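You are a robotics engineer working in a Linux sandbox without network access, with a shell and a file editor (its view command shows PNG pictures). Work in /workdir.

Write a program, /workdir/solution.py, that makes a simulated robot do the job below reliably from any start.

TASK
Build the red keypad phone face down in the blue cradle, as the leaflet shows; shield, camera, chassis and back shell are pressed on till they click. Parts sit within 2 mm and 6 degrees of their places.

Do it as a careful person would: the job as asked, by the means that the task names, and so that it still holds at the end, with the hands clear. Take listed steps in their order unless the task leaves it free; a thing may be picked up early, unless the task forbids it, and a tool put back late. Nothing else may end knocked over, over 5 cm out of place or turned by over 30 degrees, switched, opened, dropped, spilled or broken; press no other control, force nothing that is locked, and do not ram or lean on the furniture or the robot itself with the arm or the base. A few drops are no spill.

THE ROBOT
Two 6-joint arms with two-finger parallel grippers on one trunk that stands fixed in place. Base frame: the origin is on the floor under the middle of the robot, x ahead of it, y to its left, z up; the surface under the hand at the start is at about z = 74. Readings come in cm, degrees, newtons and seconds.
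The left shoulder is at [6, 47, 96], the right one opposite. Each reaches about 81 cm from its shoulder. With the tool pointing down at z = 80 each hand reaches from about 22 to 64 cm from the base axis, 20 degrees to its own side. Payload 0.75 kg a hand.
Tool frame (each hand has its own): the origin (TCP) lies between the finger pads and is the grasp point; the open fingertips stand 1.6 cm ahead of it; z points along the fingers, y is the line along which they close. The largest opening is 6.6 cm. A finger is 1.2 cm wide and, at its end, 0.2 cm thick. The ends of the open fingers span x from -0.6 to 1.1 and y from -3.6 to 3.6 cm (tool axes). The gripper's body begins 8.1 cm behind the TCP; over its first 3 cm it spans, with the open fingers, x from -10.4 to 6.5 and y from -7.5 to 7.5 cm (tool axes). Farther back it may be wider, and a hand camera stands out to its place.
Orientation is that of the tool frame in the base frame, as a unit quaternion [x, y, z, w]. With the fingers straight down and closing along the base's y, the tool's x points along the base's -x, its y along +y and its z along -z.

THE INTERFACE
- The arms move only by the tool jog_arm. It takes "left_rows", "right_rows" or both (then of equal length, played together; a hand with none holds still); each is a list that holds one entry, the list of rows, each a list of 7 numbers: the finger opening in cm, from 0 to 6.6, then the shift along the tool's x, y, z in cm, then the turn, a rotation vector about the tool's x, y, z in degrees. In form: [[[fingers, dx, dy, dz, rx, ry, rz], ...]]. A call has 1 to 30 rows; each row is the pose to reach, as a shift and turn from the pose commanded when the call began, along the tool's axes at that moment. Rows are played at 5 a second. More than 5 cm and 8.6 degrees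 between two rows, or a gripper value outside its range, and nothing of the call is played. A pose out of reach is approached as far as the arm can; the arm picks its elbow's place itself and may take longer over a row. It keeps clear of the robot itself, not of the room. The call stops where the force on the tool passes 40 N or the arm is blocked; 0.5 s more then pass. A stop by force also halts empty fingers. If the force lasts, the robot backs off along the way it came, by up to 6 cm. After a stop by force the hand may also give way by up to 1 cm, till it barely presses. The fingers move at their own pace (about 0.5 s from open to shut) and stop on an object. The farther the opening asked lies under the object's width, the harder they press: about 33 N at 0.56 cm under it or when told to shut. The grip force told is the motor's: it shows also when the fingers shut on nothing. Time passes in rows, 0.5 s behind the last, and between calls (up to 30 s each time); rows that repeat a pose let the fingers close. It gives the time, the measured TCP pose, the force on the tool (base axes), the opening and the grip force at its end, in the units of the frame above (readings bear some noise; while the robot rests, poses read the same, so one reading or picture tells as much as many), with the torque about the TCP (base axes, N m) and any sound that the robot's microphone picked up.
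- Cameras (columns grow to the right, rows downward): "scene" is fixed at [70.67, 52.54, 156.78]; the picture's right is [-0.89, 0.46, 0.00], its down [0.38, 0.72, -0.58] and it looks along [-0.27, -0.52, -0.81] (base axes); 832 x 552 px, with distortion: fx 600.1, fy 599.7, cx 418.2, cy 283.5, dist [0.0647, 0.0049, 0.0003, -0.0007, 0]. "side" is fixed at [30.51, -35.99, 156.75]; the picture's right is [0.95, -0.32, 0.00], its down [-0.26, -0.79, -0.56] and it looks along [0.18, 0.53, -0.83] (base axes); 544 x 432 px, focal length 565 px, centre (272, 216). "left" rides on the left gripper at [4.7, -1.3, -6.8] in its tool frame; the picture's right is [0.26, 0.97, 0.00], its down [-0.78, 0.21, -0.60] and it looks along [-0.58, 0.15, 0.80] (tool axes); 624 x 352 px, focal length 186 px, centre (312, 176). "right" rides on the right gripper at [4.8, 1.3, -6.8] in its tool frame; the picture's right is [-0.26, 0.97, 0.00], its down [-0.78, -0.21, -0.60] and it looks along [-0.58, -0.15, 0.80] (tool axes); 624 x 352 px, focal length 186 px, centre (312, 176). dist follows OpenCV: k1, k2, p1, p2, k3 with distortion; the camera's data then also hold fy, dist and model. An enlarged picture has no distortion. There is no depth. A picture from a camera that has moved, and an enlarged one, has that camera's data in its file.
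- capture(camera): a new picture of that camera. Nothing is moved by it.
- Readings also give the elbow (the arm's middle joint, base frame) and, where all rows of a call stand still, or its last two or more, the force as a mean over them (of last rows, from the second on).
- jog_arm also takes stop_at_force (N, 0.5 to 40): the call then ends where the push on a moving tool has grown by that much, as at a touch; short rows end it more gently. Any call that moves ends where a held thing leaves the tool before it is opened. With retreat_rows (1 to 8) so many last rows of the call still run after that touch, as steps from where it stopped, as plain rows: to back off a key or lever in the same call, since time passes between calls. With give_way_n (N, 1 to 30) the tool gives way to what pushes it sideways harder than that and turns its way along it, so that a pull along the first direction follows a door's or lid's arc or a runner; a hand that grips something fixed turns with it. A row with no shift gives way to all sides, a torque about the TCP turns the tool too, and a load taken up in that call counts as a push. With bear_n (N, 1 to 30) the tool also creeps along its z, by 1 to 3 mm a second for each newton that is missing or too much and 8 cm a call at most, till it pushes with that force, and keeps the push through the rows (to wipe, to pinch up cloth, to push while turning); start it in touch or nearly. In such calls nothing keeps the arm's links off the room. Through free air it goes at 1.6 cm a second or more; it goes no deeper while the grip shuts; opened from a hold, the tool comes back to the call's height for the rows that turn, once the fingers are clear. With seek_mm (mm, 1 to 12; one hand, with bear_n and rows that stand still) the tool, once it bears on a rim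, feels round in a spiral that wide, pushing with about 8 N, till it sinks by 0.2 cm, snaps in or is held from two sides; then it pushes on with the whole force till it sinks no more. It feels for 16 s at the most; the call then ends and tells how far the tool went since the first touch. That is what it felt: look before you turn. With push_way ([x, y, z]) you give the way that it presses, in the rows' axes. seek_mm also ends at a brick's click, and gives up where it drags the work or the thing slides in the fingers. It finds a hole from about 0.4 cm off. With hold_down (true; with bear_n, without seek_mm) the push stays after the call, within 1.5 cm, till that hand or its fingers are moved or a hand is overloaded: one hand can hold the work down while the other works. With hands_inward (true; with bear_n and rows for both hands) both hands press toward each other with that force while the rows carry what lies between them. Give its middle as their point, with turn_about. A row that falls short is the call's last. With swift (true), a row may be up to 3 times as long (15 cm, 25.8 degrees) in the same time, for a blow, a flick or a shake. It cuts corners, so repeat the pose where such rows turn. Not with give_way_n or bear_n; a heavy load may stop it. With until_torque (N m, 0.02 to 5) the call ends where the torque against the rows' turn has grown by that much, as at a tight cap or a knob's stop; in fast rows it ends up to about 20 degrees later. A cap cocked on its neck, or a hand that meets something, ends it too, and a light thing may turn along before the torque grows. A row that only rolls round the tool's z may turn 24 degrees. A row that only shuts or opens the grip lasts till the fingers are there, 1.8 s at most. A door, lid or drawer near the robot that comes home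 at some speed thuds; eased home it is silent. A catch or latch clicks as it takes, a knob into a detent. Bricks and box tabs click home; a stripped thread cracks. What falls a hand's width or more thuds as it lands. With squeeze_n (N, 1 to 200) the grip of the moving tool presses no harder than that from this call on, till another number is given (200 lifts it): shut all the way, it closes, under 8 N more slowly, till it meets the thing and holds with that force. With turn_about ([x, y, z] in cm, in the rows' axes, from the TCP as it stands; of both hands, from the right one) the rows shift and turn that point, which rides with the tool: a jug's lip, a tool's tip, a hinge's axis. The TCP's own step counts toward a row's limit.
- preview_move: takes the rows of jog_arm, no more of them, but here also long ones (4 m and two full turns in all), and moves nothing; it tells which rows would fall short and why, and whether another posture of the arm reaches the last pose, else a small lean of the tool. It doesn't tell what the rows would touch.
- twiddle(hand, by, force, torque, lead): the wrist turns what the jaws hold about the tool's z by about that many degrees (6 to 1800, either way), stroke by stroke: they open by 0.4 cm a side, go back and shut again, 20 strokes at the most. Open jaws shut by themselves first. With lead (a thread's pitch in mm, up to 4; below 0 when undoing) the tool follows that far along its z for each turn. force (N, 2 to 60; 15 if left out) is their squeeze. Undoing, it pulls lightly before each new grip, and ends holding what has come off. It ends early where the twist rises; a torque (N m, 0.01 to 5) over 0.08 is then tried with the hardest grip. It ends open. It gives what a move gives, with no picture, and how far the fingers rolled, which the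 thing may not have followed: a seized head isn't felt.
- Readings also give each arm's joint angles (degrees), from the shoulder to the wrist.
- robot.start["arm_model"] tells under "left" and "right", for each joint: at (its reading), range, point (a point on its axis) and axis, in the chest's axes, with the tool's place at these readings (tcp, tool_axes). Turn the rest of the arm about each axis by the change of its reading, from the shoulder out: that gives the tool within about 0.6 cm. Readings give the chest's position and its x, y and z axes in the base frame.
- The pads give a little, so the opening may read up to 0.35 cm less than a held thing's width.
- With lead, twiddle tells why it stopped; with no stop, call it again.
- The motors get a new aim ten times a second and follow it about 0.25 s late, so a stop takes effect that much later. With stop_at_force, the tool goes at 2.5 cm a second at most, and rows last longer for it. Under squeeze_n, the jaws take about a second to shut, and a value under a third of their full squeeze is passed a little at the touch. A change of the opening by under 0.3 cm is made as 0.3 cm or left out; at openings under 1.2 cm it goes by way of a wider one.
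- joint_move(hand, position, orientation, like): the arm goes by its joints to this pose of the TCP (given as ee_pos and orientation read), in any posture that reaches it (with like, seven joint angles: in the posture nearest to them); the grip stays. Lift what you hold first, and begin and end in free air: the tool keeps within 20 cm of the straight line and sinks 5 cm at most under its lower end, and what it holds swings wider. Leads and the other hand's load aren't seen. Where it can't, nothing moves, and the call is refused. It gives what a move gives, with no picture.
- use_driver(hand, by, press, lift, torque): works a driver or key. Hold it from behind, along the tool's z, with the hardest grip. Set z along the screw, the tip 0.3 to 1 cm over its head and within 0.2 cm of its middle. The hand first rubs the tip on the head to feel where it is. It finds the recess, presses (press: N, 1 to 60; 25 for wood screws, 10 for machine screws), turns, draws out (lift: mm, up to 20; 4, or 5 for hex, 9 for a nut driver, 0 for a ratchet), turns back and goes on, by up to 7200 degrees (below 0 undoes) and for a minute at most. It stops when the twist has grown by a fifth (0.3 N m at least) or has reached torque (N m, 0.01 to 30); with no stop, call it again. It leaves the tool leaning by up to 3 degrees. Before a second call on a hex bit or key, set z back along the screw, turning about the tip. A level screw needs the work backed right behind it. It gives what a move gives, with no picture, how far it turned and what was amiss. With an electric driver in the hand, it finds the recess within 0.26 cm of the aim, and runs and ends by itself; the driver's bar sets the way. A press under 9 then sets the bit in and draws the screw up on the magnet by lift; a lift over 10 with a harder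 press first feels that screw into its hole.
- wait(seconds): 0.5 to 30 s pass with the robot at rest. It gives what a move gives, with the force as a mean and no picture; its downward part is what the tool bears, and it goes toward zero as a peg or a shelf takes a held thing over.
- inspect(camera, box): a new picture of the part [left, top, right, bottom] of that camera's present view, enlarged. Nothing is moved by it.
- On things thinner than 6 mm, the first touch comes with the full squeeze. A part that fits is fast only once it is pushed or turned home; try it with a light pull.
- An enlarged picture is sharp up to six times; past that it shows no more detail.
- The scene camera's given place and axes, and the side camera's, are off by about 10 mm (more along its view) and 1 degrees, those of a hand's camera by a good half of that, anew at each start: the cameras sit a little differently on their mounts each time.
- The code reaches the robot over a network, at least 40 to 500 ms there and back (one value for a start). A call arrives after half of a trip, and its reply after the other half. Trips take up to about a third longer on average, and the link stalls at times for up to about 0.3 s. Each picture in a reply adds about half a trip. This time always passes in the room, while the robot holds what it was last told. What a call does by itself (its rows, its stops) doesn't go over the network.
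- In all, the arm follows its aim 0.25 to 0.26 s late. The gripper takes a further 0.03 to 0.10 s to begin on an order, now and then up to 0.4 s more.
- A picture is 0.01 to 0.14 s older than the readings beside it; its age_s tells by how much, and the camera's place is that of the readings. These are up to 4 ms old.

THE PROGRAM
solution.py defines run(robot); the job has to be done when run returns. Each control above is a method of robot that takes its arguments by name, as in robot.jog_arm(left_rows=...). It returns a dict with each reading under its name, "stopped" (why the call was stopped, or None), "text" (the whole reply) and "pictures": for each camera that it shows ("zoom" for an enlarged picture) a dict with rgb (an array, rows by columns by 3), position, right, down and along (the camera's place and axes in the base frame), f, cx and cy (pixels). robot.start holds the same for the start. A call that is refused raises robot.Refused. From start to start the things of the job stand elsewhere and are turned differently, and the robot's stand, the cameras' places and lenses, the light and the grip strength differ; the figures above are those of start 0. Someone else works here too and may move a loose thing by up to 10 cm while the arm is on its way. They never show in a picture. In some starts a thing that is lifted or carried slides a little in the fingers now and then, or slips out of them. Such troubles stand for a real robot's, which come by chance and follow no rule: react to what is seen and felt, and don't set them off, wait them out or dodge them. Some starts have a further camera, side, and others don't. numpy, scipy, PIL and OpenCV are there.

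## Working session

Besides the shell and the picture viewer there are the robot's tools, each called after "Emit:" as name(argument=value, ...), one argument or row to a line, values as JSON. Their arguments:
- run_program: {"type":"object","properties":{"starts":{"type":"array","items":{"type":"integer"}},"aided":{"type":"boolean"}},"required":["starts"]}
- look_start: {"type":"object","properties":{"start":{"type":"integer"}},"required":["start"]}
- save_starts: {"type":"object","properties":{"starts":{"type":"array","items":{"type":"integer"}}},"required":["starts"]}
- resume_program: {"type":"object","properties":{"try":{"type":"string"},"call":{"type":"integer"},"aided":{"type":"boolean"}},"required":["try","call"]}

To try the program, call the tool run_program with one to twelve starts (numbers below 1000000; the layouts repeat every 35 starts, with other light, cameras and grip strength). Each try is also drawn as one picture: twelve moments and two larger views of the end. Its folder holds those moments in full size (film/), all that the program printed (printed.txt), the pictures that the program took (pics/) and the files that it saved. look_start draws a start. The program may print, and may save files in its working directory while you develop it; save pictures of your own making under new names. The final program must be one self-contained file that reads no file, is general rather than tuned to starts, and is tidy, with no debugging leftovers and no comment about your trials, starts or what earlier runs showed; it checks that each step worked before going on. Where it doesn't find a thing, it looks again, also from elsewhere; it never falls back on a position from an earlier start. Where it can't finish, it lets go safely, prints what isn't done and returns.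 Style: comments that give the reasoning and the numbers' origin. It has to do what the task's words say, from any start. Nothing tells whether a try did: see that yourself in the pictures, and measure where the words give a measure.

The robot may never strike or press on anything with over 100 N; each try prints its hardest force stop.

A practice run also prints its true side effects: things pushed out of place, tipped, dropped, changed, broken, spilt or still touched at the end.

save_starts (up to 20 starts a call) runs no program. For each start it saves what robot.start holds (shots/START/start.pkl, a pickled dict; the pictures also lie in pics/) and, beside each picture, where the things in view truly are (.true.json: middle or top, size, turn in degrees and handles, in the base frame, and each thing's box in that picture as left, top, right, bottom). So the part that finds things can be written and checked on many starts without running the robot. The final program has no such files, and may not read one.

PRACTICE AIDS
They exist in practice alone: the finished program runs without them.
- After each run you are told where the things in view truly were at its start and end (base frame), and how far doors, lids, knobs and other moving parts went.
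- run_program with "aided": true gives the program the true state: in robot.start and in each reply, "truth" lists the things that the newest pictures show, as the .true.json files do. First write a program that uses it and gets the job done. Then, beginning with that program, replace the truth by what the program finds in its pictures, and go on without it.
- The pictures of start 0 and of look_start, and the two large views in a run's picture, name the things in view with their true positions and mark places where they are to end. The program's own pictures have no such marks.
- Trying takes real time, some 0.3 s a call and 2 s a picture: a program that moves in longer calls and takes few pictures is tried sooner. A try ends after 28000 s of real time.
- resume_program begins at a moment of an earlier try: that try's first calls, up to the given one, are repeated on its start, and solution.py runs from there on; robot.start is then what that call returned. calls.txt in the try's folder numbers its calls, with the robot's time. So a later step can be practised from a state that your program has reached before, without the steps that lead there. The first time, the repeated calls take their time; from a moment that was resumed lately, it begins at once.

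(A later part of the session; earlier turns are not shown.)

```bash
cd /workdir && cat src/d_arm.py src/a_geometry.py
```

```text
from a_geometry import *
from c_vision import *

# --------------------------------------------------------------------- arm

MOVING = [0, 1, 3, 4, 5, 6]  # the third of the seven joints is locked
# Friction: a joint stands still while its command minus its angle lies in a band, and creeps toward the band's
# middle meanwhile. Middle and half width in degrees, creep time in seconds; from logs of small moves in free air.
BAND_MIDDLE = np.array([0.0, -1.36, -0.24, 0.0, -0.05, 0.08])
BAND_HALF = np.array([0.21, 1.12, 0.45, 0.12, 0.2, 0.26])
CREEP_TIME = np.array([9.0, 36.0, 8.0, 40.0, 11.0, 15.0])
STIFFNESS = np.array([1.5, 5.5, 3.3, 0.25, 1.3, 0.25])  # N m a degree, from pressing on the table
OPEN = 6.6
TIP = np.array([0.3, 0.0, 1.6])  # between the fingertips, in the tool's frame


class Linkage:
    """Kinematics of one arm in the base frame: waist, shoulder, elbow and a three-axis wrist."""

    def __init__(self, start, hand):
        model = start["arm_model"][hand]
        points = np.array(model["point"])
        self.shoulder = points[1] + start["chest position"]
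        upper = points[3] - points[1]
        self.upper, self.fore, self.hand = length(upper), length(points[5] - points[3]), length(model["tcp"] - points[5])
        # The upper arm is cranked: it leans forward by this much at a reading of zero.
        forward = np.cross(model["axis"][1], UP)
        self.crank = np.degrees(np.arctan2(upper @ forward, upper[2])) - model["at"][1]
        mirror = np.sign(model["axis"][0][2])
        self.signs = np.array([mirror, 1, 1, mirror, 1, mirror])
        self.limits = np.array(model["range"])[MOVING]

    def forward(self, joints):
        a = np.moveaxis(joints * self.signs, -1, 0)
        return (pose(place=self.shoulder) @ spin(2, a[0]) @ spin(1, a[1] + self.crank) @ shift(0, 0, self.upper)
                @ spin(1, a[2] - self.crank) @ shift(0, 0, self.fore)
                @ spin(2, a[3]) @ spin(1, a[4]) @ shift(0, 0, self.hand) @ spin(2, a[5]))

    def backward(self, T):
        """Joint angles with the elbow up and the wrist bent down; a pose out of reach gives a straight arm."""
        wrist = T[..., :3, 3] - self.hand * T[..., :3, 2] - self.shoulder
        waist = np.degrees(np.arctan2(wrist[..., 1], wrist[..., 0]))
        bend = np.arccos(np.clip((length(wrist) ** 2 - self.upper ** 2 - self.fore ** 2) / (2 * self.upper * self.fore), -1, 1))
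        lean = angle(wrist, UP) - np.degrees(np.arctan2(self.fore * np.sin(bend), self.upper + self.fore * np.cos(bend)))
        bend = np.degrees(bend)
        M = inverse(spin(2, waist) @ spin(1, lean + bend)) @ T
        wrist_angles = np.degrees([np.arctan2(M[..., 1, 2], M[..., 0, 2]), np.arccos(np.clip(M[..., 2, 2], -1, 1)),
                                   np.arctan2(M[..., 2, 1], -M[..., 2, 0])])
        return np.stack([waist, lean - self.crank, bend + self.crank, *wrist_angles], -1) * self.signs

    def room(self, joints):
        """Degrees left before a joint's limit, a nearly straight elbow or a nearly straight wrist."""
        to_limit = np.minimum(joints - self.limits[:, 0], self.limits[:, 1] - joints).min(-1)
        return np.minimum(to_limit, np.minimum((joints[..., 2] - self.crank - 18) / 2, joints[..., 4] - 15))


class Arm:
    """One arm: where its tool truly is in the scene, learnt from its camera, and how to bring it somewhere."""

    # Errors to be learnt: the scene's pose in the base frame, joint zeros, sag of the joints under their load,
    # and a fixed error of the tool's frame. Their usual sizes come from fits to many views.
    DOUBT = np.r_[10, 10, 1, 0.7, 0.7, 8, np.full(6, 3.0), np.full(3, 0.7), np.full(3, 0.1), np.full(3, 0.4)]
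    UNEXPLAINED = np.r_[np.full(3, 0.03), np.full(3, 0.08)]

    def __init__(self, robot, hand):
        self.robot, self.hand, self.linkage = robot, hand, Linkage(robot.start, hand)
        self.side = np.sign(self.linkage.shoulder[1])
        self.snaps = 0
        self.take(robot.start)
        self.command, self.opening = self.linkage.forward(self.joints), OPEN
        self.read_mount = inverse(self.command) @ Picture(robot.start["pictures"][hand]).read_pose
        self.mount, self.cast = self.read_mount, np.zeros(3)
        self.band_offset, self.adrift = np.zeros(6), False
        self.base, self.errors, self.error_spread = np.eye(4), np.zeros(len(self.DOUBT)), spread(self.DOUBT)
        self.fixes, self.leftover = [], np.zeros(6)
        self.fingers = [Thing("finger", finger(side)) for side in SIDES]
        self.held = None

    # ---- where the tool is

    def take(self, reply):
        self.reply = reply
        read = pose(Rotation.from_quat(reply[self.hand + "_orientation"]).as_matrix(), reply[self.hand + "_ee_pos"])
        self.joints, self.gap = self.linkage.backward(read), reply[self.hand + "_finger_gap"]
        self.snaps += "snap" in reply["text"].partition("heard:")[2]

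    def _sagged(self, joints, errors):
        """True joint angles: the zeros are off, and shoulder, elbow and wrist yield with their level lever."""
        linkage, true = self.linkage, joints + errors[..., 6:12]
        upper = np.sin(np.radians(joints[..., 1] + linkage.crank))
        fore = np.sin(np.radians(joints[..., 1] + joints[..., 2]))
        hand = np.sin(np.radians(joints[..., 1] + joints[..., 2] + joints[..., 4] * np.cos(np.radians(joints[..., 3]))))
        true[..., [1, 2, 4]] += errors[..., 12:15] * vector(upper + fore + 0.3 * hand, fore + 0.3 * hand, hand)
        return true

    def _ends(self, errors):
        return inverse(nudged(self.base, errors[..., :6])), nudged(np.eye(4), errors[..., 15:])

    def _model(self, joints, errors):
        before, after = self._ends(errors)
        return before @ self.linkage.forward(self._sagged(joints, errors)) @ after

    def _sensitivity(self, joints):
        """The modelled tool poses and their derivatives by the errors."""
        tools = self._model(joints[..., None, :], self.errors + 1e-3 * np.eye(len(self.errors) + 1, len(self.errors), -1))
        return tools[..., 0, :, :], np.swapaxes(difference(tools[..., 1:, :, :], tools[..., :1, :, :]), -1, -2) / 1e-3

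    def _nearness(self, joints):
        """What the model left unexplained at the last fix still holds close to that posture."""
        return np.exp(-length(joints - self.fixes[-1][0]) / 25) if self.fixes else np.zeros(np.shape(joints)[:-1])

    def tool_at(self, joints):
        return nudged(self._model(joints, self.errors), self._nearness(joints)[..., None] * self.leftover)

    def joints_for(self, tools):
        before, after = self._ends(self.errors)
        true = self.linkage.backward(inverse(before) @ tools @ inverse(after))
        true = self.linkage.backward(
            inverse(before) @ nudged(tools, -self._nearness(true - self.errors[6:12])[..., None] * self.leftover) @ inverse(after))
        joints = true
        for _ in range(3):
            joints = joints + true - self._sagged(joints, self.errors)
        return joints

    def room(self, tools):
        """Degrees that the joints have to spare at these tool poses; negative where they are out of reach."""
        joints = self.joints_for(tools)
        true_bend = self._sagged(joints, self.errors)[..., 2] - self.linkage.crank
        return np.minimum(self.linkage.room(joints), (true_bend - 18) / 2)

    @property
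    def tool(self):
        return self.tool_at(self.joints)

    def tool_spread(self):
        slopes = self._sensitivity(self.joints)[1]
        return slopes @ self.error_spread @ slopes.T + spread(self.UNEXPLAINED * (2.5 - self._nearness(self.joints)))

    def learn(self, tool):
        """Note where the tool was seen to be, and fit the errors to all such fixes."""
        # Fixes from nearly the same posture share their error, so the newest stands for them all.
        self.fixes = [fix for fix in self.fixes if length(fix[0] - self.joints) > 6] + [(self.joints, tool)]
        joints, seen = map(np.array, zip(*self.fixes))
        for _ in range(3):
            tools, slopes = self._sensitivity(joints)
            misses = difference(seen, tools) / self.UNEXPLAINED
            weights = 1 / np.sqrt(1 + np.mean(misses ** 2, 1) / 100)[:, None]
            rows = (slopes * (weights / self.UNEXPLAINED)[..., None]).reshape(-1, len(self.errors))
            self.error_spread = np.linalg.inv(rows.T @ rows + spread(1 / self.DOUBT))
            self.errors = self.errors + self.error_spread @ (rows.T @ (misses * weights).ravel() - self.errors / self.DOUBT ** 2)
        self.leftover = difference(tool, self._model(self.joints, self.errors))

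    # ---- pictures

    def picture(self, point=None, across=None):
        """A new picture: the whole view, or an enlargement that is so many cm high at a point of the tool's frame."""
        if point is None:
            shot = self.robot.capture(camera=self.hand)["pictures"][self.hand]
        else:
            whole = Picture(self.robot.start["pictures"][self.hand])
            seen = carry(inverse(self.mount), point)
            half = whole.size / 2 * np.clip(across * whole.f / seen[2] / whole.size[1], 1 / 6, 1)
            middle = np.clip(whole.pixels(seen), half, whole.size - half)
            box = np.rint(np.r_[middle - half, middle + half]).astype(int).tolist()
            shot = self.robot.inspect(camera=self.hand, box=box)["pictures"]["zoom"]
        picture = Picture(shot, point is None)
        picture.joints = self.joints = self.linkage.backward(picture.read_pose @ inverse(self.read_mount))
        return picture

    def riders(self, tool):
        """The fingers and what they hold, posed for this pose of the tool."""
        for thing, side in zip(self.fingers, SIDES):
            thing.pose = tool @ shift(0, side * self.gap / 2, 0)
        if self.held:
            self.held.pose = tool @ self.held.grip
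        return self.fingers + [self.held] * bool(self.held)

    # ---- moving

    def jog(self, commands, **options):
        """Play poses of the base frame as rows. False if the call was stopped."""
        for first in range(0, len(commands), 30):
            batch = commands[first:first + 30]
            rows = difference(inverse(self.command) @ batch, np.eye(4))
            rows = np.c_[np.full(len(rows), self.opening), rows].tolist()
            self.take(self.robot.jog_arm(**{self.hand + "_rows": [rows]}, **options))
            self.command = batch[-1]
            if self.reply["stopped"] or "out of reach" in self.reply["text"]:
                # The robot now commands about the pose that it had got to; only a move by the joints makes it certain.
                self.command, self.adrift = self.linkage.forward(self.joints + self.band(self.joints)[0]), True
                return False
        return True

    def jump(self, tool):
        """A move by the joints, high in free air, to a pose of the base frame."""
        self.take(self.robot.joint_move(
            hand=self.hand, position=tool[:3, 3].tolist(), orientation=Rotation.from_matrix(tool[:3, :3]).as_quat().tolist(),
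            like=np.insert(self.linkage.backward(tool), 2, 0).tolist()))
        self.command, self.band_offset, self.adrift = tool, np.zeros(6), False

    def grip(self, opening, seconds=0.5, **options):
        """Work the fingers. While a row stands still the wrist wanders by some 0.3 degrees, 1 mm at the tips,
        so the row is a tiny move and the fingers get their time in a rest."""
        self.opening = float(np.clip(opening, 0, OPEN))
        self.jog(shift(0, 0, [0.04]) @ self.command, **options)
        self.take(self.robot.wait(seconds=seconds))

    def band(self, joints):
        """Middles and half widths of the friction bands. The shoulder's sinks and widens as the arm reaches out."""
        lever = np.sin(np.radians(joints[..., 1] + self.linkage.crank)) + np.sin(np.radians(joints[..., 1] + joints[..., 2]))
        load = (lever - 1.6)[..., None] * np.eye(6)[1]
        return BAND_MIDDLE + self.band_offset - 0.9 * load, BAND_HALF + 0.5 * load

    def _note_bands(self, before):
        """A joint that has just moved stands at an edge of its band, which tells where the band now lies. One reading
        counts little, as the robot plays each pose with a random error of a few tenths of a degree."""
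        lag, moved = self.linkage.backward(self.command) - self.joints, self.joints - before
        middle, half = self.band(self.joints)
        # In the half second before the reading, the joint has crept a little way into the band.
        surprise = (np.abs(moved) > 0.15) * (lag - np.sign(moved) * half * np.exp(-0.5 / CREEP_TIME) - middle)
        self.band_offset = np.clip(0.96 * self.band_offset + 0.2 * np.clip(surprise, -1, 1), -0.8, 0.8)

    def follow(self, path, pace=2.5, **options):
        """Go through joint angles, at pace cm a row. Each command leads by the band, so all joints set off together."""
        path = np.vstack([self.joints, path])
        steps = np.abs(difference(self.linkage.forward(path[1:]), self.linkage.forward(path[:-1])))
        cost = np.r_[0, np.cumsum(np.maximum(length(steps[:, :3]) / pace, length(steps[:, 3:]) / 6) + 1e-6)]
        # The first rows take up the bands, and the last ones slow down.
        marks = np.r_[0, 0, np.arange(0.4, cost[-1] - 0.5), max(cost[-1] - 0.25, cost[-1] * 0.7), cost[-1]]
        rows = np.array([np.interp(marks, cost, joint) for joint in path.T]).T
        ways = np.diff(rows[1:], axis=0)
        leads = np.clip(ways[np.clip(np.arange(len(rows)) - 2, 0, None)] / 0.03, -1, 1)
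        middles, halves = self.band(rows)
        commands = rows + middles + leads * halves
        commands[0] = (commands[1] + self.linkage.backward(self.command)) / 2
        poses = [self.command]
        for goal in self.linkage.forward(commands):
            step = difference(goal, poses[-1])
            pieces = int(max(length(step[:3]) / 4.5, length(step[3:]) / 8)) + 1
            poses += list(nudged(poses[-1], np.outer(np.arange(1, pieces + 1) / pieces, step)))
        done = self.jog(np.array(poses[1:]), **options)
        if done:
            self._note_bands(rows[max(len(rows) - 3, 0)])
        return done

    def straight(self, tool, pace=0.8, **options):
        """A straight move of the tool to a pose of the scene."""
        start = self.tool
        return self.follow(self.joints_for(nudged(start, np.outer(np.linspace(0.1, 1, 10), difference(tool, start)))), pace, **options)

    def edge(self, point, goal, touching=False):
        """A fine move that brings a point of the tool's frame to a goal. The command is only shifted, since the robot
        plays turns with an error of about 0.3 degrees; the shift allows for the joints that will stick."""
        before, commanded = self.joints, self.linkage.backward(self.command)
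        probes = 0.01 * np.eye(6)
        tools = self.tool_at(np.vstack([before, before + probes]))
        here = carry(tools, point)
        point_slopes, turn_slopes = (here[1:] - here[0]) / 0.01, difference(tools[1:], tools[0])[:, 3:] / 0.01
        command_slopes = (self.linkage.backward(nudged(self.command, probes[:3])) - commanded) / 0.01
        # The bands are known only roughly: prefer a shift that does well for several guesses of them.
        middle, half = self.band(before)
        middles = middle + half * 0.15 * np.vstack([np.eye(6), -np.eye(6)])[:, None]

        def merit(shifts):
            free = commanded + shifts @ command_slopes - middles - before
            moved = free - np.clip(free, -half, half) * np.exp(-0.8 / CREEP_TIME)
            miss = (here[0] + moved @ point_slopes - goal) * [1, 1, 0.6]
            return -np.mean(length(miss) ** 2 + (0.04 * length(moved @ turn_slopes)) ** 2, 0) - (0.01 * length(shifts)) ** 2

        way = self.base[:3, :3] @ (goal - here[0])
        step = max((climb(merit, way, spread([size] * 3), 9) for size in (0.1, 0.3, 1.0)), key=lambda found: found[1])[0]
        pieces = int(length(step) / 0.25) + 1
        done = self.jog(nudged(self.command, np.outer(np.arange(1, pieces + 1) / pieces, np.r_[step, 0, 0, 0])))
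        if done and not touching:
            self._note_bands(before)
        return done

    def bear_down(self, point, forces):
        """Press with a point of the tool's frame that rests on something, harder and harder till a snap is heard.
        Each joint's command leads by its own share of the load: a command that is merely lowered would also
        push sideways, with some two thirds of the force."""
        heights = carry(self.linkage.forward(self.joints + 0.01 * np.eye(7, 6, -1)), point)[:, 2]
        per_newton = np.degrees(heights[0] - heights[1:]) / STIFFNESS
        rest, snaps, last = self.linkage.backward(self.command), self.snaps, 0
        for force in forces:
            ramp = np.r_[np.linspace(last, force, 6)[1:], force, force]
            if not self.jog(self.linkage.forward(rest + np.outer(ramp, per_newton))):
                return
            last = force
            if self.snaps > snaps:
                break
        self.jog(self.linkage.forward(rest + np.outer(np.linspace(last, 0, 5)[1:], per_newton)))
import cv2
import numpy as np
from scipy.spatial import ConvexHull
from scipy.spatial.transform import Rotation

# ---------------------------------------------------------------- geometry
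# Lengths are in cm and angles in degrees. Poses are 4 x 4 matrices; most helpers also take stacks of them.

UP = np.array([0.0, 0.0, 1.0])
DICE = np.random.default_rng(0)


class Trouble(Exception):
    """A step can't be done; the text says why."""


class Stopped(Exception):
    """The robot has cut a move short: the hand has met something, or a part has slipped out of it."""


def pose(axes=np.eye(3), place=(0, 0, 0)):
    T = np.zeros(np.broadcast_shapes(np.shape(axes)[:-2], np.shape(place)[:-1]) + (4, 4))
    T[..., :3, :3], T[..., :3, 3], T[..., 3, 3] = axes, place, 1
    return T


def vector(x, y, z):
    return np.stack(np.broadcast_arrays(x, y, z), -1).astype(float)


def shift(x, y, z):
    return pose(place=vector(x, y, z))


def spin(axis, degrees):
    """A turn about the x, y or z axis (0, 1, 2)."""
    T = pose(place=np.zeros(np.shape(degrees) + (3,)))
    i, j = (axis + 1) % 3, (axis + 2) % 3
    T[..., i, i] = T[..., j, j] = np.cos(np.radians(degrees))
    T[..., j, i] = np.sin(np.radians(degrees))
    T[..., i, j] = -T[..., j, i]
    return T


def inverse(T):
    back = np.swapaxes(T[..., :3, :3], -1, -2)
    return pose(back, -np.einsum("...ij,...j->...i", back, T[..., :3, 3]))


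def carry(T, points):
    """One point, or all of a list of points, taken through each pose."""
    points = np.asarray(points, float)
    moved = points @ np.swapaxes(T[..., :3, :3], -1, -2)
    return moved + (T[..., :3, 3] if points.ndim == 1 else T[..., None, :3, 3])


def turn(vectors):
    """The rotation matrices of rotation vectors."""
    vectors = np.asarray(vectors, float)
    return Rotation.from_rotvec(vectors.reshape(-1, 3), degrees=True).as_matrix().reshape(vectors.shape + (3,))


def turn_vector(R):
    return Rotation.from_matrix(R.reshape(-1, 3, 3)).as_rotvec(degrees=True).reshape(R.shape[:-1])


def nudged(T, step, about=None):
    """T shifted by step[:3] and turned by step[3:] about a point (its origin if none), in outer axes."""
    step = np.asarray(step, float)
    about = T[..., :3, 3] if about is None else about
    R = turn(step[..., 3:])
    return pose(R @ T[..., :3, :3], about + np.einsum("...ij,...j->...i", R, T[..., :3, 3] - about) + step[..., :3])


def difference(T, base):
    """The step that nudges base into T."""
    turning = turn_vector(T[..., :3, :3] @ np.swapaxes(base[..., :3, :3], -1, -2))
    return np.concatenate([T[..., :3, 3] - base[..., :3, 3], turning], -1)


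def spread(*deviations):
    """The covariance of independent errors."""
    return np.diag(np.square(np.hstack(deviations).astype(float)))


def lattice(*axes):
    """All combinations of the values, one to a row."""
    return np.stack(np.meshgrid(*axes, indexing="ij"), -1).reshape(-1, len(axes))


def climb(score, middle, covariance, rounds=6, draws=300):
    """Find a high point of score by drawing candidates and narrowing down on the best tenth each round."""
    for _ in range(rounds):
        trials = DICE.multivariate_normal(middle, covariance, draws, method="eigh")
        trials[0] = middle
        values = score(trials)
        best = np.argsort(-values)[:draws // 10]
        middle = trials[best[:draws // 30]].mean(0)
        covariance = 0.1 * covariance + np.cov(trials[best].T)
    return trials[best[0]], values[best[0]]


def length(v):
    return np.linalg.norm(v, axis=-1)


def unit(v):
    v = np.asarray(v, float)
    return v / np.maximum(length(v), 1e-12)[..., None]


def angle(a, b):
    return np.degrees(np.arccos(np.clip(np.sum(unit(a) * unit(b), -1), -1, 1)))


def heading(T):
    return np.degrees(np.arctan2(T[..., 1, 0] - T[..., 0, 1], T[..., 0, 0] + T[..., 1, 1]))


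def tilt(T):
    return angle(T[..., :3, 2], UP)


def wrapped(degrees, period=360):
    return (degrees + period / 2) % period - period / 2


class Solid:
    """A convex body between two polygons with matching corners (anticlockwise seen from above)."""

    def __init__(self, low, high, paint, flat=False, trust=1.0):
        low, high = np.asarray(low, float), np.asarray(high, float)
        n = len(low)
        self.paint, self.flat, self.trust = paint, flat, trust
        self.corners = np.vstack([low, high])
        self.middle = self.corners.mean(0)
        self.radius = length(self.corners - self.middle).max()
        ring = np.arange(n)
        after, before = (ring + 1) % n, (ring - 1) % n
        sides = unit(np.cross(high[after] - low, high - low[after]))
        ends = [unit(np.cross(p - p.mean(0), p[after] - p.mean(0)).sum(0)) for p in (low, high)]
        self.normals = np.vstack([sides, *ends])
        spots = np.vstack([(low + high[after]) / 2, low.mean(0), high.mean(0)])
        self.normals *= np.sign(np.sum(self.normals * (spots - self.middle), 1))[:, None]
        self.offsets = (self.corners @ self.normals.T).max(0)
        # An edge is two corners and its two faces; a flat marking has only its upper outline.
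        self.edges = np.c_[ring + n, after + n, ring, np.full(n, n + 1)]
        if not flat:
            self.edges = np.vstack([self.edges, np.c_[ring, after, ring, np.full(n, n)],
                                    np.c_[ring, ring + n, ring, before]])

    def pierce(self, origin, rays):
        """For rays from one point: how far each goes till it enters (inf if it misses), and through which face."""
        rate = rays @ self.normals.T
        with np.errstate(divide="ignore", invalid="ignore"):
            reach = (self.offsets - self.normals @ origin) / rate
        entries = np.where(rate < 0, reach, -np.inf)
        face = entries.argmax(1)
        entry = entries[np.arange(len(rays)), face]
        leave = np.where(rate >= 0, reach, np.inf).min(1)
        return np.where((entry < leave) & (entry > 0), entry, np.inf), face

    def clearance(self, points):
        """How far the points lie outside (negative inside); somewhat too little near corners."""
        return (points @ self.normals.T - self.offsets).max(-1)


def oblong(x, y, long, wide, corner=0.0):
    """The outline of a rectangle with its middle at x, y and, if wanted, round corners."""
    outline = []
    for k, (sx, sy) in enumerate(((1, 1), (-1, 1), (-1, -1), (1, -1))):
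        for a in np.radians(90 * k + (np.linspace(0, 90, 6) if corner else np.zeros(1))):
            outline.append([x + sx * (long / 2 - corner) + corner * np.cos(a),
                            y + sy * (wide / 2 - corner) + corner * np.sin(a)])
    return np.array(outline)


def circle(x, y, across):
    a = np.arange(20) * np.pi / 10
    # Corners 0.8 % beyond the circle put the polygon's sides on it on average.
    return np.c_[x + across * 0.504 * np.cos(a), y + across * 0.504 * np.sin(a)]


def prism(outline, bottom, top, paint, upper=None, **more):
    upper = outline if upper is None else upper
    return Solid(np.c_[outline, np.full(len(outline), bottom)], np.c_[upper, np.full(len(upper), top)], paint, **more)


def marking(outline, height, paint, **more):
    return prism(outline, height, height + 0.003, paint, flat=True, **more)


class Thing:
    """Solids that move together; pose is in the frame of the scene, which is the cradle's."""

    def __init__(self, name, solids, at=None):
        self.name, self.solids = name, solids
        self.pose = np.eye(4) if at is None else at
        self.corners = np.vstack([s.corners for s in solids])
        self.low, self.high = self.corners.min(0), self.corners.max(0)
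        self.middle, self.size = (self.low + self.high) / 2, self.high - self.low
        self.middles = np.array([s.middle for s in solids])
        self.radii = np.array([s.radius for s in solids])
        self.ends = np.vstack([s.corners[s.edges[:, :2]] for s in solids])
        self.edge_normals = np.vstack([s.normals[s.edges[:, 2:]] for s in solids])
        self.edge_solid = np.concatenate([np.full(len(s.edges), k) for k, s in enumerate(solids)])
        # Facets of a round wall meet at 18 degrees: such edges show only as the outline.
        self.smooth = np.sum(self.edge_normals[:, 0] * self.edge_normals[:, 1], 1) > 0.9

    def centre(self):
        return carry(self.pose, self.middle)
```

```bash
cd /workdir && cat src/f_scene.py src/e_space.py
```

```text
from e_space import *

# ---------------------------------------------------------------- the scene


def misfit(seen, expected, slack):
    """How badly seen tones fit the expected ones, up to 4 (a different thing). Shade can darken anything."""
    off = seen - expected
    bright = off[..., 0] / np.where(off[..., 0] < 0, slack + 0.15, 0.7 * slack)
    # Glare and the camera's tone curve change the strength of a tint more than its hue.
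    power = expected[..., 1] ** 2 + expected[..., 2] ** 2
    paler = (off[..., 1] * expected[..., 1] + off[..., 2] * expected[..., 2]) ** 2 / (power + 1.2)
    return np.minimum(0.5 * bright ** 2 + 0.5 * (off[..., 1] ** 2 + off[..., 2] ** 2 - paler) / 0.13 ** 2, 4)


def weigh(offsets, matches, expected, deviation):
    """Blend the candidates of each edge near its expected offset: the offset, and how sure it is."""
    weights = matches * np.exp(-0.5 * ((offsets - expected[:, None]) / np.reshape(deviation, (-1, 1))) ** 2)
    total = weights.sum(1)
    return (weights * offsets).sum(1) / np.maximum(total, 1e-9), total / (total + 0.15)


def track(views, T, doubt, reaches):
    """Fit a pose that carries the camera to the edges of things that stay put, seeking them within fewer pixels each
    round. views(T) lists the Edges to be expected. Gives the share of them found, the pose and its covariance."""
    start, prior = T, np.linalg.inv(doubt)
    for reach in reaches:
        batches = [(-edges.leverage(T[:3, 3]), *edges.search(reach), edges.weight) for edges in views(T)]
        slopes, offsets, matches, trust = map(np.concatenate, zip(*batches))
        # Where several edges compete, a point would only hold the fit back.
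        clear = trust * (matches[:, 0] / (matches.sum(1) + 1e-9)) ** 2
        step = np.zeros(6)
        for width in np.geomspace(0.7 * reach, max(0.9, reach / 5), 8):
            targets, sure = weigh(offsets, matches, slopes @ step, width)
            weighted = slopes.T * (sure * clear / (3 * width ** 2))
            covariance = np.linalg.inv(prior + weighted @ slopes)
            step = covariance @ (weighted @ targets - prior @ difference(T, start))
        T = nudged(T, step)
    return np.sum(sure * trust) / (trust.sum() + 20), T, covariance


def on_bench(points):
    return (points[..., 0] > -24) & (points[..., 0] < 15.5) & (np.abs(points[..., 1]) < 31.5)


class Backdrop:
    """What a picture should show of the known things, set against what it does show."""

    STEP = 4

    def __init__(self, picture, camera, things, cast):
        self.picture, self.camera = picture, camera
        shape = picture.size[::-1] // self.STEP
        rays = picture.rays(lattice(*map(np.arange, shape))[:, ::-1] * self.STEP + (self.STEP - 1) / 2)
        hits = Hits(things, camera, rays)
        downward = np.maximum(-rays @ camera[2, :3], 1e-3)
        depth = np.minimum(hits.depth, camera[2, 3] / downward)
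        self.points, self.expected = carry(camera, rays * depth[:, None]), hits.tones
        # The fingers are bulkier than their model toward their roots.
        fingers = (hits.paint == PAINT_NAMES.index("finger")).reshape(shape).astype(np.uint8)
        roots = cv2.dilate(fingers * (depth.reshape(shape) < 5), np.ones((11, 11), np.uint8))
        self.open = (fingers | roots).ravel() == 0
        self.usable = self.open & on_bench(self.points)
        coarse = tones(cv2.resize(picture.soft, shape[::-1], interpolation=cv2.INTER_AREA)).reshape(-1, 3)
        # Exposure and colour cast are the common offset of all tones. An enlargement shows too little to tell it.
        self.cast = np.median((coarse - hits.tones)[self.usable], 0) if picture.whole and self.usable.any() else cast
        self.seen = tones(picture.soft) - np.float32(self.cast)
        expected, slack, self.depth, self.valid, self.on_part = (
            np.repeat(np.repeat(layer.reshape(*shape, *layer.shape[1:]), self.STEP, 0), self.STEP, 1).astype(np.float32)
            for layer in (hits.tones, PAINT_SLACK[hits.paint], np.where(self.open, depth, 0), self.usable, hits.thing > 0))
        # The model's edges may lie a few pixels off, so the best of the nearby tones counts.
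        moves = [(0, 0), (0, 3), (0, -3), (3, 0), (-3, 0)]
        self.strange = np.min([misfit(self.seen, np.roll(expected, m, (0, 1)), np.roll(slack, m, (0, 1))) for m in moves], 0)
        # Parts bear print and small fittings that their models leave out, so a mismatch on them says less.
        self.layers = np.dstack([self.seen, self.strange * (1 - 0.45 * self.on_part)])

    def _lookup(self, image, pixels):
        pixels = pixels.astype(np.float32)
        return cv2.remap(image, pixels[..., 0], pixels[..., 1], cv2.INTER_LINEAR)

    def spots(self, part):
        """Places where something of the part's colours and size lies that the model doesn't explain, best first."""
        shares = np.bincount(part.paints, part.areas * (1 + 2 * (part.normals[:, 2] > 0.9)))
        paints = np.flatnonzero(shares > 0.05 * shares.sum())
        fits = np.min([misfit(self.seen, PAINT_TONES[k], PAINT_SLACK[k]) for k in paints], 0)
        gain = np.maximum(self.strange - fits, 0) * self.valid * (1 - 0.7 * self.on_part)
        across = np.sqrt(part.size[0] * part.size[1]) * self.picture.f / np.percentile(self.depth[self.valid > 0], 30)
        response = cv2.GaussianBlur(gain, (0, 0), 0.35 * across) - cv2.GaussianBlur(gain, (0, 0), 0.9 * across)
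        peaks = (response == cv2.dilate(response, np.ones((int(across) + 1,) * 2, np.uint8))) & (response > 0.1) & (self.valid > 0)
        rows, columns = np.nonzero(peaks)
        points = carry(self.camera, self.picture.rays(np.c_[columns, rows]) * self.depth[rows, columns, None])
        return points[np.argsort(-response[rows, columns] / (1 + length(points - part.centre()) / 25))]

    def support(self, part, poses):
        """For poses of a part: how much better the picture is explained with it there, per area of the part."""
        views = inverse(self.camera) @ poses
        points = carry(views, part.points)
        normals = part.normals @ np.swapaxes(views[..., :3, :3], -1, -2)
        pixels = self.picture.pixels(points)
        found = self._lookup(self.layers, pixels)
        shown = self._lookup(self.depth, pixels) > points[..., 2] - 0.4
        expected = shaded(np.broadcast_to(part.paints, shown.shape), poses[..., 2, :3] @ part.normals.T)
        gain = found[..., 3] - misfit(found[..., :3], expected, PAINT_SLACK[part.paints])
        # The share of the picture that each point stands for, scaled to the distance of the first pose.
        areas = part.areas * np.maximum(-np.sum(normals * points, -1), 0) * points[0, :, 2].mean() ** 2 / np.maximum(points[..., 2], 5) ** 3
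        return np.sum(gain * areas * shown, -1) / part.area

    def resting(self, part, spot, relief):
        """The likeliest ways for the part to lie near a spot, as (support, pose, whether it lies flat on a face)."""
        def judge(poses, flat):
            poses, margin, ledge = relief.rest(part, poses, 0.03 if flat else 0.1)
            # A part stays only where its middle is over the points that it touches, and leans only on a ledge.
            unlikely = 2 * np.clip(-0.1 - margin, 0, 0.5) + 0.7 * ((ledge < 0.1) & (not flat))
            return self.support(part, np.vstack([anchor[None], poses]))[1:] - unlikely, poses

        reach, centred = 0.12 * part.size[0] + 0.08, shift(*-part.middle)
        middle = spot + unit(self.camera[:3, 3] - spot) * part.size[2]
        anchor, count = pose(place=middle) @ centred, 400
        leaning = spin(0, DICE.uniform(10, 70, 2 * count) * min(1, 3 / part.size[0])) @ spin(2, DICE.uniform(0, 360, 2 * count))
        kinds = [(np.eye(4), True, 0), (spin(0, 180), True, 0.25), (leaning, False, 0.15)]
        if part.size[0] < 3:
            kinds.append((spin(0, 90) @ spin(2, 90 * DICE.integers(4, size=count)), True, 0.15))
        found = []
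        for attitude, flat, oddness in kinds:
            draws = max(count, np.size(attitude) // 16)
            seeds = pose(place=middle + DICE.normal(0, reach, (draws, 3))) @ spin(2, DICE.uniform(0, 360, draws)) @ attitude @ centred
            values, seeds = judge(seeds, flat)
            for _ in range(2):
                seed = seeds[values.argmax()]
                doubt = spread(reach / 2, reach / 2, 0, [0 if flat else min(10, 25 / part.size[0])] * 2, 10)
                about = carry(seed, part.middle)
                step, value = climb(lambda steps: judge(nudged(seed, steps, about), flat)[0], np.zeros(6), doubt, 6, 120)
                found.append((value - oddness, judge(nudged(seed, step[None], about), flat)[1][0], flat))
                values[length(difference(seeds, seed)[:, 3:]) < 60] = -9
        return sorted(found, key=lambda entry: -entry[0])


class Scene:
    """Where the parts are, kept up to date from the hand cameras."""

    # Between two looks a part near the hand may have been nudged; this also lets the nearest view outweigh older ones.
    DRIFT = spread(0.03, 0.03, 0.005, 0.1, 0.1, 0.4)
    LYING = spread(0.1, 0.1, 0.015, 0.3, 0.3, 3)
    LOOSE = spread(0.1, 0.1, 0.1, 5, 5, 5)

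    def __init__(self):
        self.bench, self.parts = kit()
        self.shares = {}

    def things(self, *but):
        return [self.bench] + [part for part in self.parts if part.known and part.grip is None and part not in but]

    def snapshot(self):
        return self.shares, [(part.pose, part.grip, part.spread) for part in self.parts]

    def restore(self, snapshot):
        self.shares = snapshot[0]
        for part, state in zip(self.parts, snapshot[1]):
            part.pose, part.grip, part.spread = state

    def backdrop(self, arm, picture, tool, *but):
        riders = [thing for thing in arm.riders(tool) if thing not in but]
        backdrop = Backdrop(picture, tool @ arm.mount, self.things(*but) + riders, arm.cast)
        arm.cast = backdrop.cast
        return backdrop

    def align(self, arm, picture, doubt, tries):
        """The tool's rough pose and its covariance, from the best of fits that start within the doubt about it."""
        things, reach = self.things(), np.sqrt(np.diag(doubt)[:3].max()) * picture.f / 8

        def views(tool):
            return [Edges(picture, tool @ arm.mount, things + arm.riders(tool), range(len(things)))]

        starts = DICE.multivariate_normal(np.zeros(6), 0.6 * doubt, tries) * (np.arange(tries) > 0)[:, None]
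        reaches = [pixels for pixels in (30, 22, 15, 10, 6, 3) if pixels < 4 * reach + 7]
        _, tool, covariance = max((track(views, start, doubt, reaches) for start in nudged(arm.tool, starts)), key=lambda fit: fit[0])
        return tool, 4 * covariance

    def fit(self, arm, pictures, tool, doubt):
        """Fit the tool's pose and the parts' poses to the edges in pictures from one place; the first is a whole view.
        Notes for each thing in view what share of its edges was found, and returns the tool's pose."""
        things = self.things() + arm.riders(tool)
        used = [k for k, thing in enumerate(things) if thing not in arm.fingers]
        free = [thing for thing in things if isinstance(thing, Part)]
        column = {thing: slice(7 * k + 6, 7 * k + 12) for k, thing in enumerate(free)}
        covariance = np.zeros((7 * len(free) + 6,) * 2)
        covariance[:6, :6] = doubt
        for part in free:
            near = length(part.centre() - tool[:3, 3]) < 6 + part.size[0] / 2
            covariance[column[part], column[part]] = part.spread + self.DRIFT * (1 if near else 0.05)
            # Blur and shade change a part's seeming size by some 0.2 mm, which must not be taken for distance.
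            covariance[column[part].stop, column[part].stop] = (0.025 / part.size[:2].mean()) ** 2
        prior, gone = np.linalg.inv(covariance), np.zeros(len(covariance))
        # The arm creeps a little between the pictures.
        creeps = [inverse(arm.tool) @ arm.tool_at(picture.joints) for picture in pictures]
        for count in (1, len(pictures), len(pictures)):
            batches = []
            for picture, creep in zip(pictures[:count], creeps):
                arm.riders(tool @ creep)
                edges = Edges(picture, tool @ creep @ arm.mount, things, used)
                slopes = np.zeros((len(edges.thing), len(prior)))
                slopes[:, :6] = -edges.leverage(tool[:3, 3])
                for part in free:
                    own = edges.thing == things.index(part)
                    slopes[own, column[part]] = edges.leverage(part.pose[:3, 3])[own]
                    slopes[own, column[part].stop] = np.sum(edges.gain[own] * (edges.world[own] - part.centre()), 1)
                    slopes[own, :6] *= part is not arm.held
                deviation = np.clip(np.sqrt(np.sum(slopes @ covariance * slopes, 1)), 1.2, 9)
                offsets, matches = edges.search(int(2.5 * deviation.max(initial=1)))
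                batches.append((slopes, offsets, matches, deviation, edges.weight, edges.thing))
            slopes, offsets, matches, deviation, trust, owner = map(np.concatenate, zip(*batches))
            step = np.zeros(len(prior))
            for narrowing in np.linspace(1, 0, 6):
                width = deviation ** narrowing
                targets, sure = weigh(offsets, matches, slopes @ step, width)
                # Neighbouring points share their errors, so each counts as a third.
                weighted = slopes.T * (sure * trust / (3 * width ** 2))
                covariance = np.linalg.inv(prior + weighted @ slopes)
                step = covariance @ (weighted @ targets - prior @ gone)
            gone += step
            gone[12::7] = 0
            arm.riders(tool)
            for part in free:
                part.pose = nudged(part.pose, step[column[part]])
            if arm.held:
                arm.held.grip = inverse(tool) @ arm.held.pose
            tool = nudged(tool, step[:6])
            posterior, covariance = covariance, 4 * covariance
        arm.riders(tool)
        for part in free:
            part.spread = posterior[column[part], column[part]]
        totals, hits = (np.bincount(owner, weights, len(things)) for weights in (trust, trust * sure))
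        self.shares = {thing: hit / total for thing, hit, total in zip(things, hits, totals) if total > 8}
        self.agreement = hits.sum() / (totals.sum() + 10)
        return tool

    def look(self, arm, point=None, across=None):
        """Take the whole view and, if wanted, an enlargement at a point of the scene; update the arm and the parts."""
        pictures = [arm.picture()]
        if point is not None:
            pictures.append(arm.picture(carry(inverse(arm.tool), point), across))
        before, doubt = self.snapshot(), arm.tool_spread()
        # A right fit finds 0.5 to 0.9 of the expected edges. One at the low end stands only after a wider search.
        for wider, tries, enough in ((0, 1 + int(5 * np.sqrt(doubt[0, 0])), 0.55), (1, 20, 0.45)):
            tool = self.fit(arm, pictures, *self.align(arm, pictures[0], doubt + wider * spread(np.ones(3), np.full(3, 2)), tries))
            if self.agreement > enough:
                arm.learn(tool)
                return pictures
            self.restore(before)
        return None

    def refind(self, arm, part, pictures):
        """Search close by for a part that has settled, or slid in the fingers, farther than its edges can be followed.
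        The result stands only if clearly more of the part's edges are found with it."""
        tool, before, share = arm.tool, self.snapshot(), self.shares.get(part, 0)
        backdrop, about = self.backdrop(arm, pictures[-1], tool, part), part.centre()
        doubt = np.r_[np.full(3, 0.2), np.full(3, min(12, 25 / part.size[0]))]
        if part is arm.held:
            about, doubt = carry(tool, TIP), np.array([0.25, 0.02, 0.25, 1, 12, 1])
        axes = np.kron(np.eye(2), tool[:3, :3] if part is arm.held else np.eye(3))

        def merit(steps):
            poses = np.vstack([part.pose[None], nudged(part.pose, steps @ axes.T, about)])
            return backdrop.support(part, poses)[1:] - 0.03 * length(steps / doubt) ** 2

        part.pose = nudged(part.pose, axes @ climb(merit, np.zeros(6), spread(doubt), 9)[0], about)
        if part is arm.held:
            part.grip = inverse(tool) @ part.pose
        part.spread = self.LOOSE / 2
        self.fit(arm, pictures, tool, arm.tool_spread())
        if self.shares.get(part, 0) < share + 0.08:
            self.restore(before)

    def settle(self, arm, part, pictures):
        """Try whether a part near its place lies level at the height of that place. The dark gaps round a small part
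        can make it seem larger, and so nearer and askew; the plain reading stands unless the pictures speak against it."""
        before, share, goal = self.snapshot(), self.shares.get(part, 0), part.goal()
        eye, seen = carry(inverse(goal) @ arm.tool, arm.mount[:3, 3]), inverse(goal) @ part.pose
        top = carry(seen, part.high * UP)
        top = eye + (top - eye) * (part.high[2] - eye[2]) / (top[2] - eye[2])
        part.pose, part.spread = goal @ shift(top[0], top[1], 0) @ spin(2, heading(seen)), self.LYING
        self.fit(arm, pictures, arm.tool, arm.tool_spread())
        if self.shares.get(part, 0) < max(share - 0.08, 0.45):
            self.restore(before)

    def find(self, arm, part, whole):
        """Search a whole view for a part that is not where it was thought to be, and check each candidate closely."""
        before, part.known = part.pose, False
        relief = Relief(self.things(), -0.05)
        for spot in self.backdrop(arm, whole, arm.tool_at(whole.joints)).spots(part)[:3]:
            close = arm.picture(carry(inverse(arm.tool), spot), 2 + 1.3 * part.size[0])
            backdrop = self.backdrop(arm, close, arm.tool)
            value, found, flat = backdrop.resting(part, spot, relief)[0]
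            if value > 0.8:
                part.pose, part.known = found, True
                for _ in range(2):
                    # Small marks tell the part's ends apart once its outline is placed; mostly it hasn't been turned round.
                    ways = part.pose @ spin(2, [0, 90, 180, 270])
                    ways = ways[np.argmax(backdrop.support(part, ways) + 0.05 * np.cos(np.radians(heading(inverse(before) @ ways))))]
                    part.pose, part.spread = part.twin(ways, before), self.LYING if flat else self.LOOSE
                    self.fit(arm, [whole, close], arm.tool, arm.tool_spread())
                if self.shares.get(part, 0) > 0.5:
                    return True
                part.pose, part.known = before, False
        return False


def calibrate_mount(arm):
    """Find how the camera sits on the gripper, from pictures of the fingers at three openings."""
    shots = []
    for opening in (1.5, 4.0, OPEN):
        arm.grip(opening, 1)
        shots += [(arm.gap, picture) for picture in (arm.picture(), arm.picture(TIP, 2 + opening / 2))]
    stated, doubt = arm.read_mount, spread(np.full(3, 0.7), np.full(3, 0.5))

    def views(some):
        def edges(mount):
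            for arm.gap, picture in some:
                yield Edges(picture, mount, arm.riders(np.eye(4)), [0, 1], 4)
        return edges

    # The camera is off most along its view, so the fit starts from several places on that line.
    rough = max((track(views(shots[::2]), stated @ shift(0, 0, along), doubt, (24, 10, 4)) for along in (0, -0.8, 0.8, -1.8, 1.8)),
                key=lambda fit: fit[0])[1]
    share, arm.mount, _ = track(views(shots), rough, doubt, (8, 3))
    return share
from a_geometry import *
from b_models import *
from c_vision import *
from d_arm import *

# ------------------------------------------------------- parts and free space


class Part(Thing):
    """A part of the phone. seat is its place in the frame of its host; it looks the same every period degrees."""

    def __init__(self, build, host, seat, period=360, clicks=False, hollow=False, body=None):
        x, y = STANDS[build.__name__][:2]
        super().__init__(build.__name__, build(), shift(x, y, STAND))
        self.host, self.seat, self.period, self.clicks = host, shift(*seat), period, clicks
        self.body = body or self.solids[0]  # what the fingers may grip
        self.hull, self.small = self.corners[ConvexHull(self.corners).vertices], self.size[0] < 3
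        self.known, self.grip, self.spread = False, None, spread(np.ones(6))
        self._sample_faces()
        # Points that may touch a support. A hollow part rests on its rim alone.
        step = max(0.15, self.size[0] / 60)
        outline = cv2.convexHull(self.corners[:, :2].astype(np.float32))[:, 0]
        rim = np.vstack([np.linspace(a, b, int(length(b - a) / step) + 1, False) for a, b in zip(outline, np.roll(outline, 1, 0))])
        upper = self.solids[0].corners[:, 2].max()
        sole = self.points[(self.normals[:, 2] < -0.9) & (not hollow)]
        crown = self.points[self.points[:, 2] > upper - 0.01]
        self.feet = np.vstack([np.c_[rim, np.full(len(rim), z)] for z in (0, upper)] + [sole[::2], crown[::4]])

    def _sample_faces(self):
        """Evenly spread points on the outside, with paint and normal, found by rays from six sides."""
        self.step = np.sqrt(self.size[0] * self.size[1] / np.clip(25 * self.size[0] * self.size[1], 110, 300))
        found, alone = [], [Thing("", self.solids)]
        for axis in range(3):
            counts = [1 if k == axis else max(2, round(self.size[k] / self.step)) for k in range(3)]
            grid = lattice(*[(np.arange(n) + 0.5) / n - 0.5 for n in counts]) * self.size + self.middle
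            area = np.prod(self.size) / self.size[axis] / len(grid)
            for side in SIDES:
                eye = self.middle + 1000 * side * np.eye(3)[axis]
                hits = Hits(alone, pose(place=eye), grid - eye)
                good = (hits.thing == 0) & (hits.normal[:, axis] * side > 0.7)
                points = eye + hits.depth[good, None] * (grid - eye)[good]
                found.append((points, hits.normal[good], hits.paint[good], area / np.abs(hits.normal[good, axis])))
        # Small marks would fall between the points, so each gets one of its own.
        marks = [solid for solid in self.solids if solid.flat and solid.radius < min(0.6, self.size[0] / 8)]
        found += [([mark.middle], [UP], [PAINT_NAMES.index(mark.paint)], [0.02 * self.size[0] * self.size[1]]) for mark in marks]
        self.points, self.normals, self.paints, self.areas = map(np.concatenate, zip(*found))
        self.areas *= self.paints != PAINT_NAMES.index("glass")
        self.area = self.areas[self.normals[:, 2] > 0.7].sum()

    def twin(self, T, like):
        """Of the poses that look like T, the one turned least from another pose."""
        turned = heading(inverse(T) @ like)
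        return T @ spin(2, np.round(turned / self.period) * self.period if self.period else turned)

    def goal(self):
        return self.host.pose @ self.seat

    def offers(self):
        """Poses, relative to the goal, in which the part may be offered to its place, and the cost of each. A round
        part may have any heading. A small one may go in with one edge first, which lets the hand lean farther."""
        if not self.period:
            return spin(2, np.arange(0, 360, 20)), np.zeros(18)
        slants = [np.eye(4)] + [spin(axis, degrees) for axis in (0, 1) for degrees in (-9, -5, 5, 9) if self.size[0] < 1.5]
        slants = np.array(slants)
        return shift(0, 0, -carry(slants, self.corners)[..., 2].min(1)) @ slants, (tilt(slants) / 4) ** 2


def kit():
    """The bench, and the parts in the order of the leaflet."""
    cradle = Thing("bench", bench())
    front = Part(housing, cradle, (0, 0, 1.4), body=block(0, 0, 12.4, 5.4, 0, 0.35, "red", 0.7))
    # The board is too thin to be pinched off a flat top, so it is taken by its card holder.
    main = Part(board, front, (0, 0, 0.6), body=block(0.71, 0, 2.63, 1.82, 0.15, 0.44, "steel"))
    inner = Part(chassis, front, (0, 0, 0.35), clicks=True, hollow=True)
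    return cradle, [
        front, Part(display, front, (2.0, 0, 0.135)), Part(keypad, front, (-2.9, 0, 0)),
        Part(earpiece, front, (5.29, 0, 0.135), 180), Part(microphone, front, (-5.58, 0, 0.135), 180), main,
        Part(shield, main, (-2.8, 0, 0.09), 180, clicks=True, hollow=True), Part(camera, main, (4.81, 0, 0.09), 90, clicks=True),
        Part(buzzer, main, (-4.7, -1.3, 0.09), 0), inner, Part(loudspeaker, inner, (-4.3, 0, 0.92), 0),
        Part(lamp, inner, (4.7, 1.6, 0.92), 0), Part(battery, inner, (0.41, 0, 0.92)),
        Part(shell, inner, (0, 0, 0.92), clicks=True, hollow=True)]


class Relief:
    """The height of things over the table, on a grid. margin widens them (or narrows them, if negative)."""

    CELL, CORNER, SHAPE = 0.05, np.array([-25.0, -42.0]), (1000, 1680)
    # Room that is not ours: the neighbouring kits, one with a tall column, and the leaflet, which leans back.
    KEEP_OUT = [block(2, 38.5, 24, 14, 0, 3, "table"), block(2, -38.5, 24, 14, 0, 5.5, "table"),
                block(10.5, -36.8, 5, 4, 0, 19, "table"), *[block(26 + k, 0, 20, 90, 0, 2 * k + 1, "table") for k in range(9)]]

    def __init__(self, things, margin=0.0):
        self.map = np.zeros(self.SHAPE, np.float32)
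        bodies = [solid.corners for solid in self.KEEP_OUT]
        bodies += [carry(thing.pose, solid.corners) for thing in things for solid in thing.solids if not solid.flat]
        for corners in sorted(bodies, key=lambda corners: corners[:, 2].max()):
            outline = np.rint(16 * (corners[:, 1::-1] - self.CORNER[::-1]) / self.CELL).astype(np.int32)
            cv2.fillConvexPoly(self.map, cv2.convexHull(outline), float(corners[:, 2].max()), shift=4)
        square = np.ones((2 * round(abs(margin) / self.CELL) + 1,) * 2, np.uint8)
        self.map = (cv2.dilate if margin > 0 else cv2.erode)(self.map, square)

    def at(self, points):
        cells = np.clip(((points[..., :2] - self.CORNER) / self.CELL + 0.5).astype(int), 0, np.array(self.SHAPE) - 1)
        return self.map[cells[..., 0], cells[..., 1]]

    def depth(self, poses, points):
        """For each pose, how far its deepest point lies below the relief; negative if all are clear of it."""
        flat = poses.reshape(-1, 4, 4)
        batches = (carry(flat[k:k + 500], points) for k in range(0, len(flat), 500))
        return np.concatenate([(self.at(p) - p[..., 2]).max(-1) for p in batches]).reshape(poses.shape[:-2])

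    def rest(self, part, poses, slack):
        """The poses let down till the part touches, how far its middle then lies within the points of touch,
        and how much these differ in height."""
        feet = carry(poses, part.feet)
        ground = self.at(feet)
        sunk = ground - feet[..., 2]
        deepest = sunk.max(-1)
        ways = spin(2, np.arange(0, 360, 30))[:, :2, 0]
        reach = (feet[..., :2] - carry(poses, part.middle)[..., None, :2]).astype(np.float32) @ ways.T.astype(np.float32)
        clear = sunk < deepest[..., None] - slack
        reach[clear] = -9
        ledge = np.where(clear, -99, ground).max(-1) - np.where(clear, 99, ground).min(-1)
        return shift(0, 0, deepest) @ poses, reach.max(-2).min(-1), ledge


def finger_points(*gaps):
    """Points round both fingers, closer toward the tips, in the tool's frame."""
    low, high = finger()[0].corners.reshape(2, 4, 3)
    rings = []
    for back in (0, 0.15, 0.35, 0.6, 0.9, 1.3, 1.8, 2.4, 3.2, 4.1):
        corners = high + (low - high) * back / (high[0, 2] - low[0, 2])
        rings += [np.linspace(a, b, int(length(b - a) / (0.13 + 0.3 * back)) + 1, False) for a, b in zip(corners, np.roll(corners, 1, 0))]
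    return np.vstack([(np.vstack(rings) + [0, gap / 2, 0]) * [1, side, 1] for gap in gaps for side in SIDES])


# The rest of the hand: the fingers' roots and rail, the holder that stands out on one side, the camera on the other,
# and the wrist. The outer sizes are those of the robot's description.
BODY_POINTS = np.vstack([lattice([-2.7, 0, 2.7], np.linspace(-7.5, 7.5, 8), [-5.5, -8.1, -11.0]),
                         lattice([-10.4, -8.2, -6.0], [-2.6, 0, 2.6], [-8.1, -11.0, -13.0]),
                         lattice([4.3, 6.5], [-2.4, 0, 2.4], [-6.0, -8.1]), lattice([-4, 4], [-4, 4], [-14, -17, -20, -23])])
```

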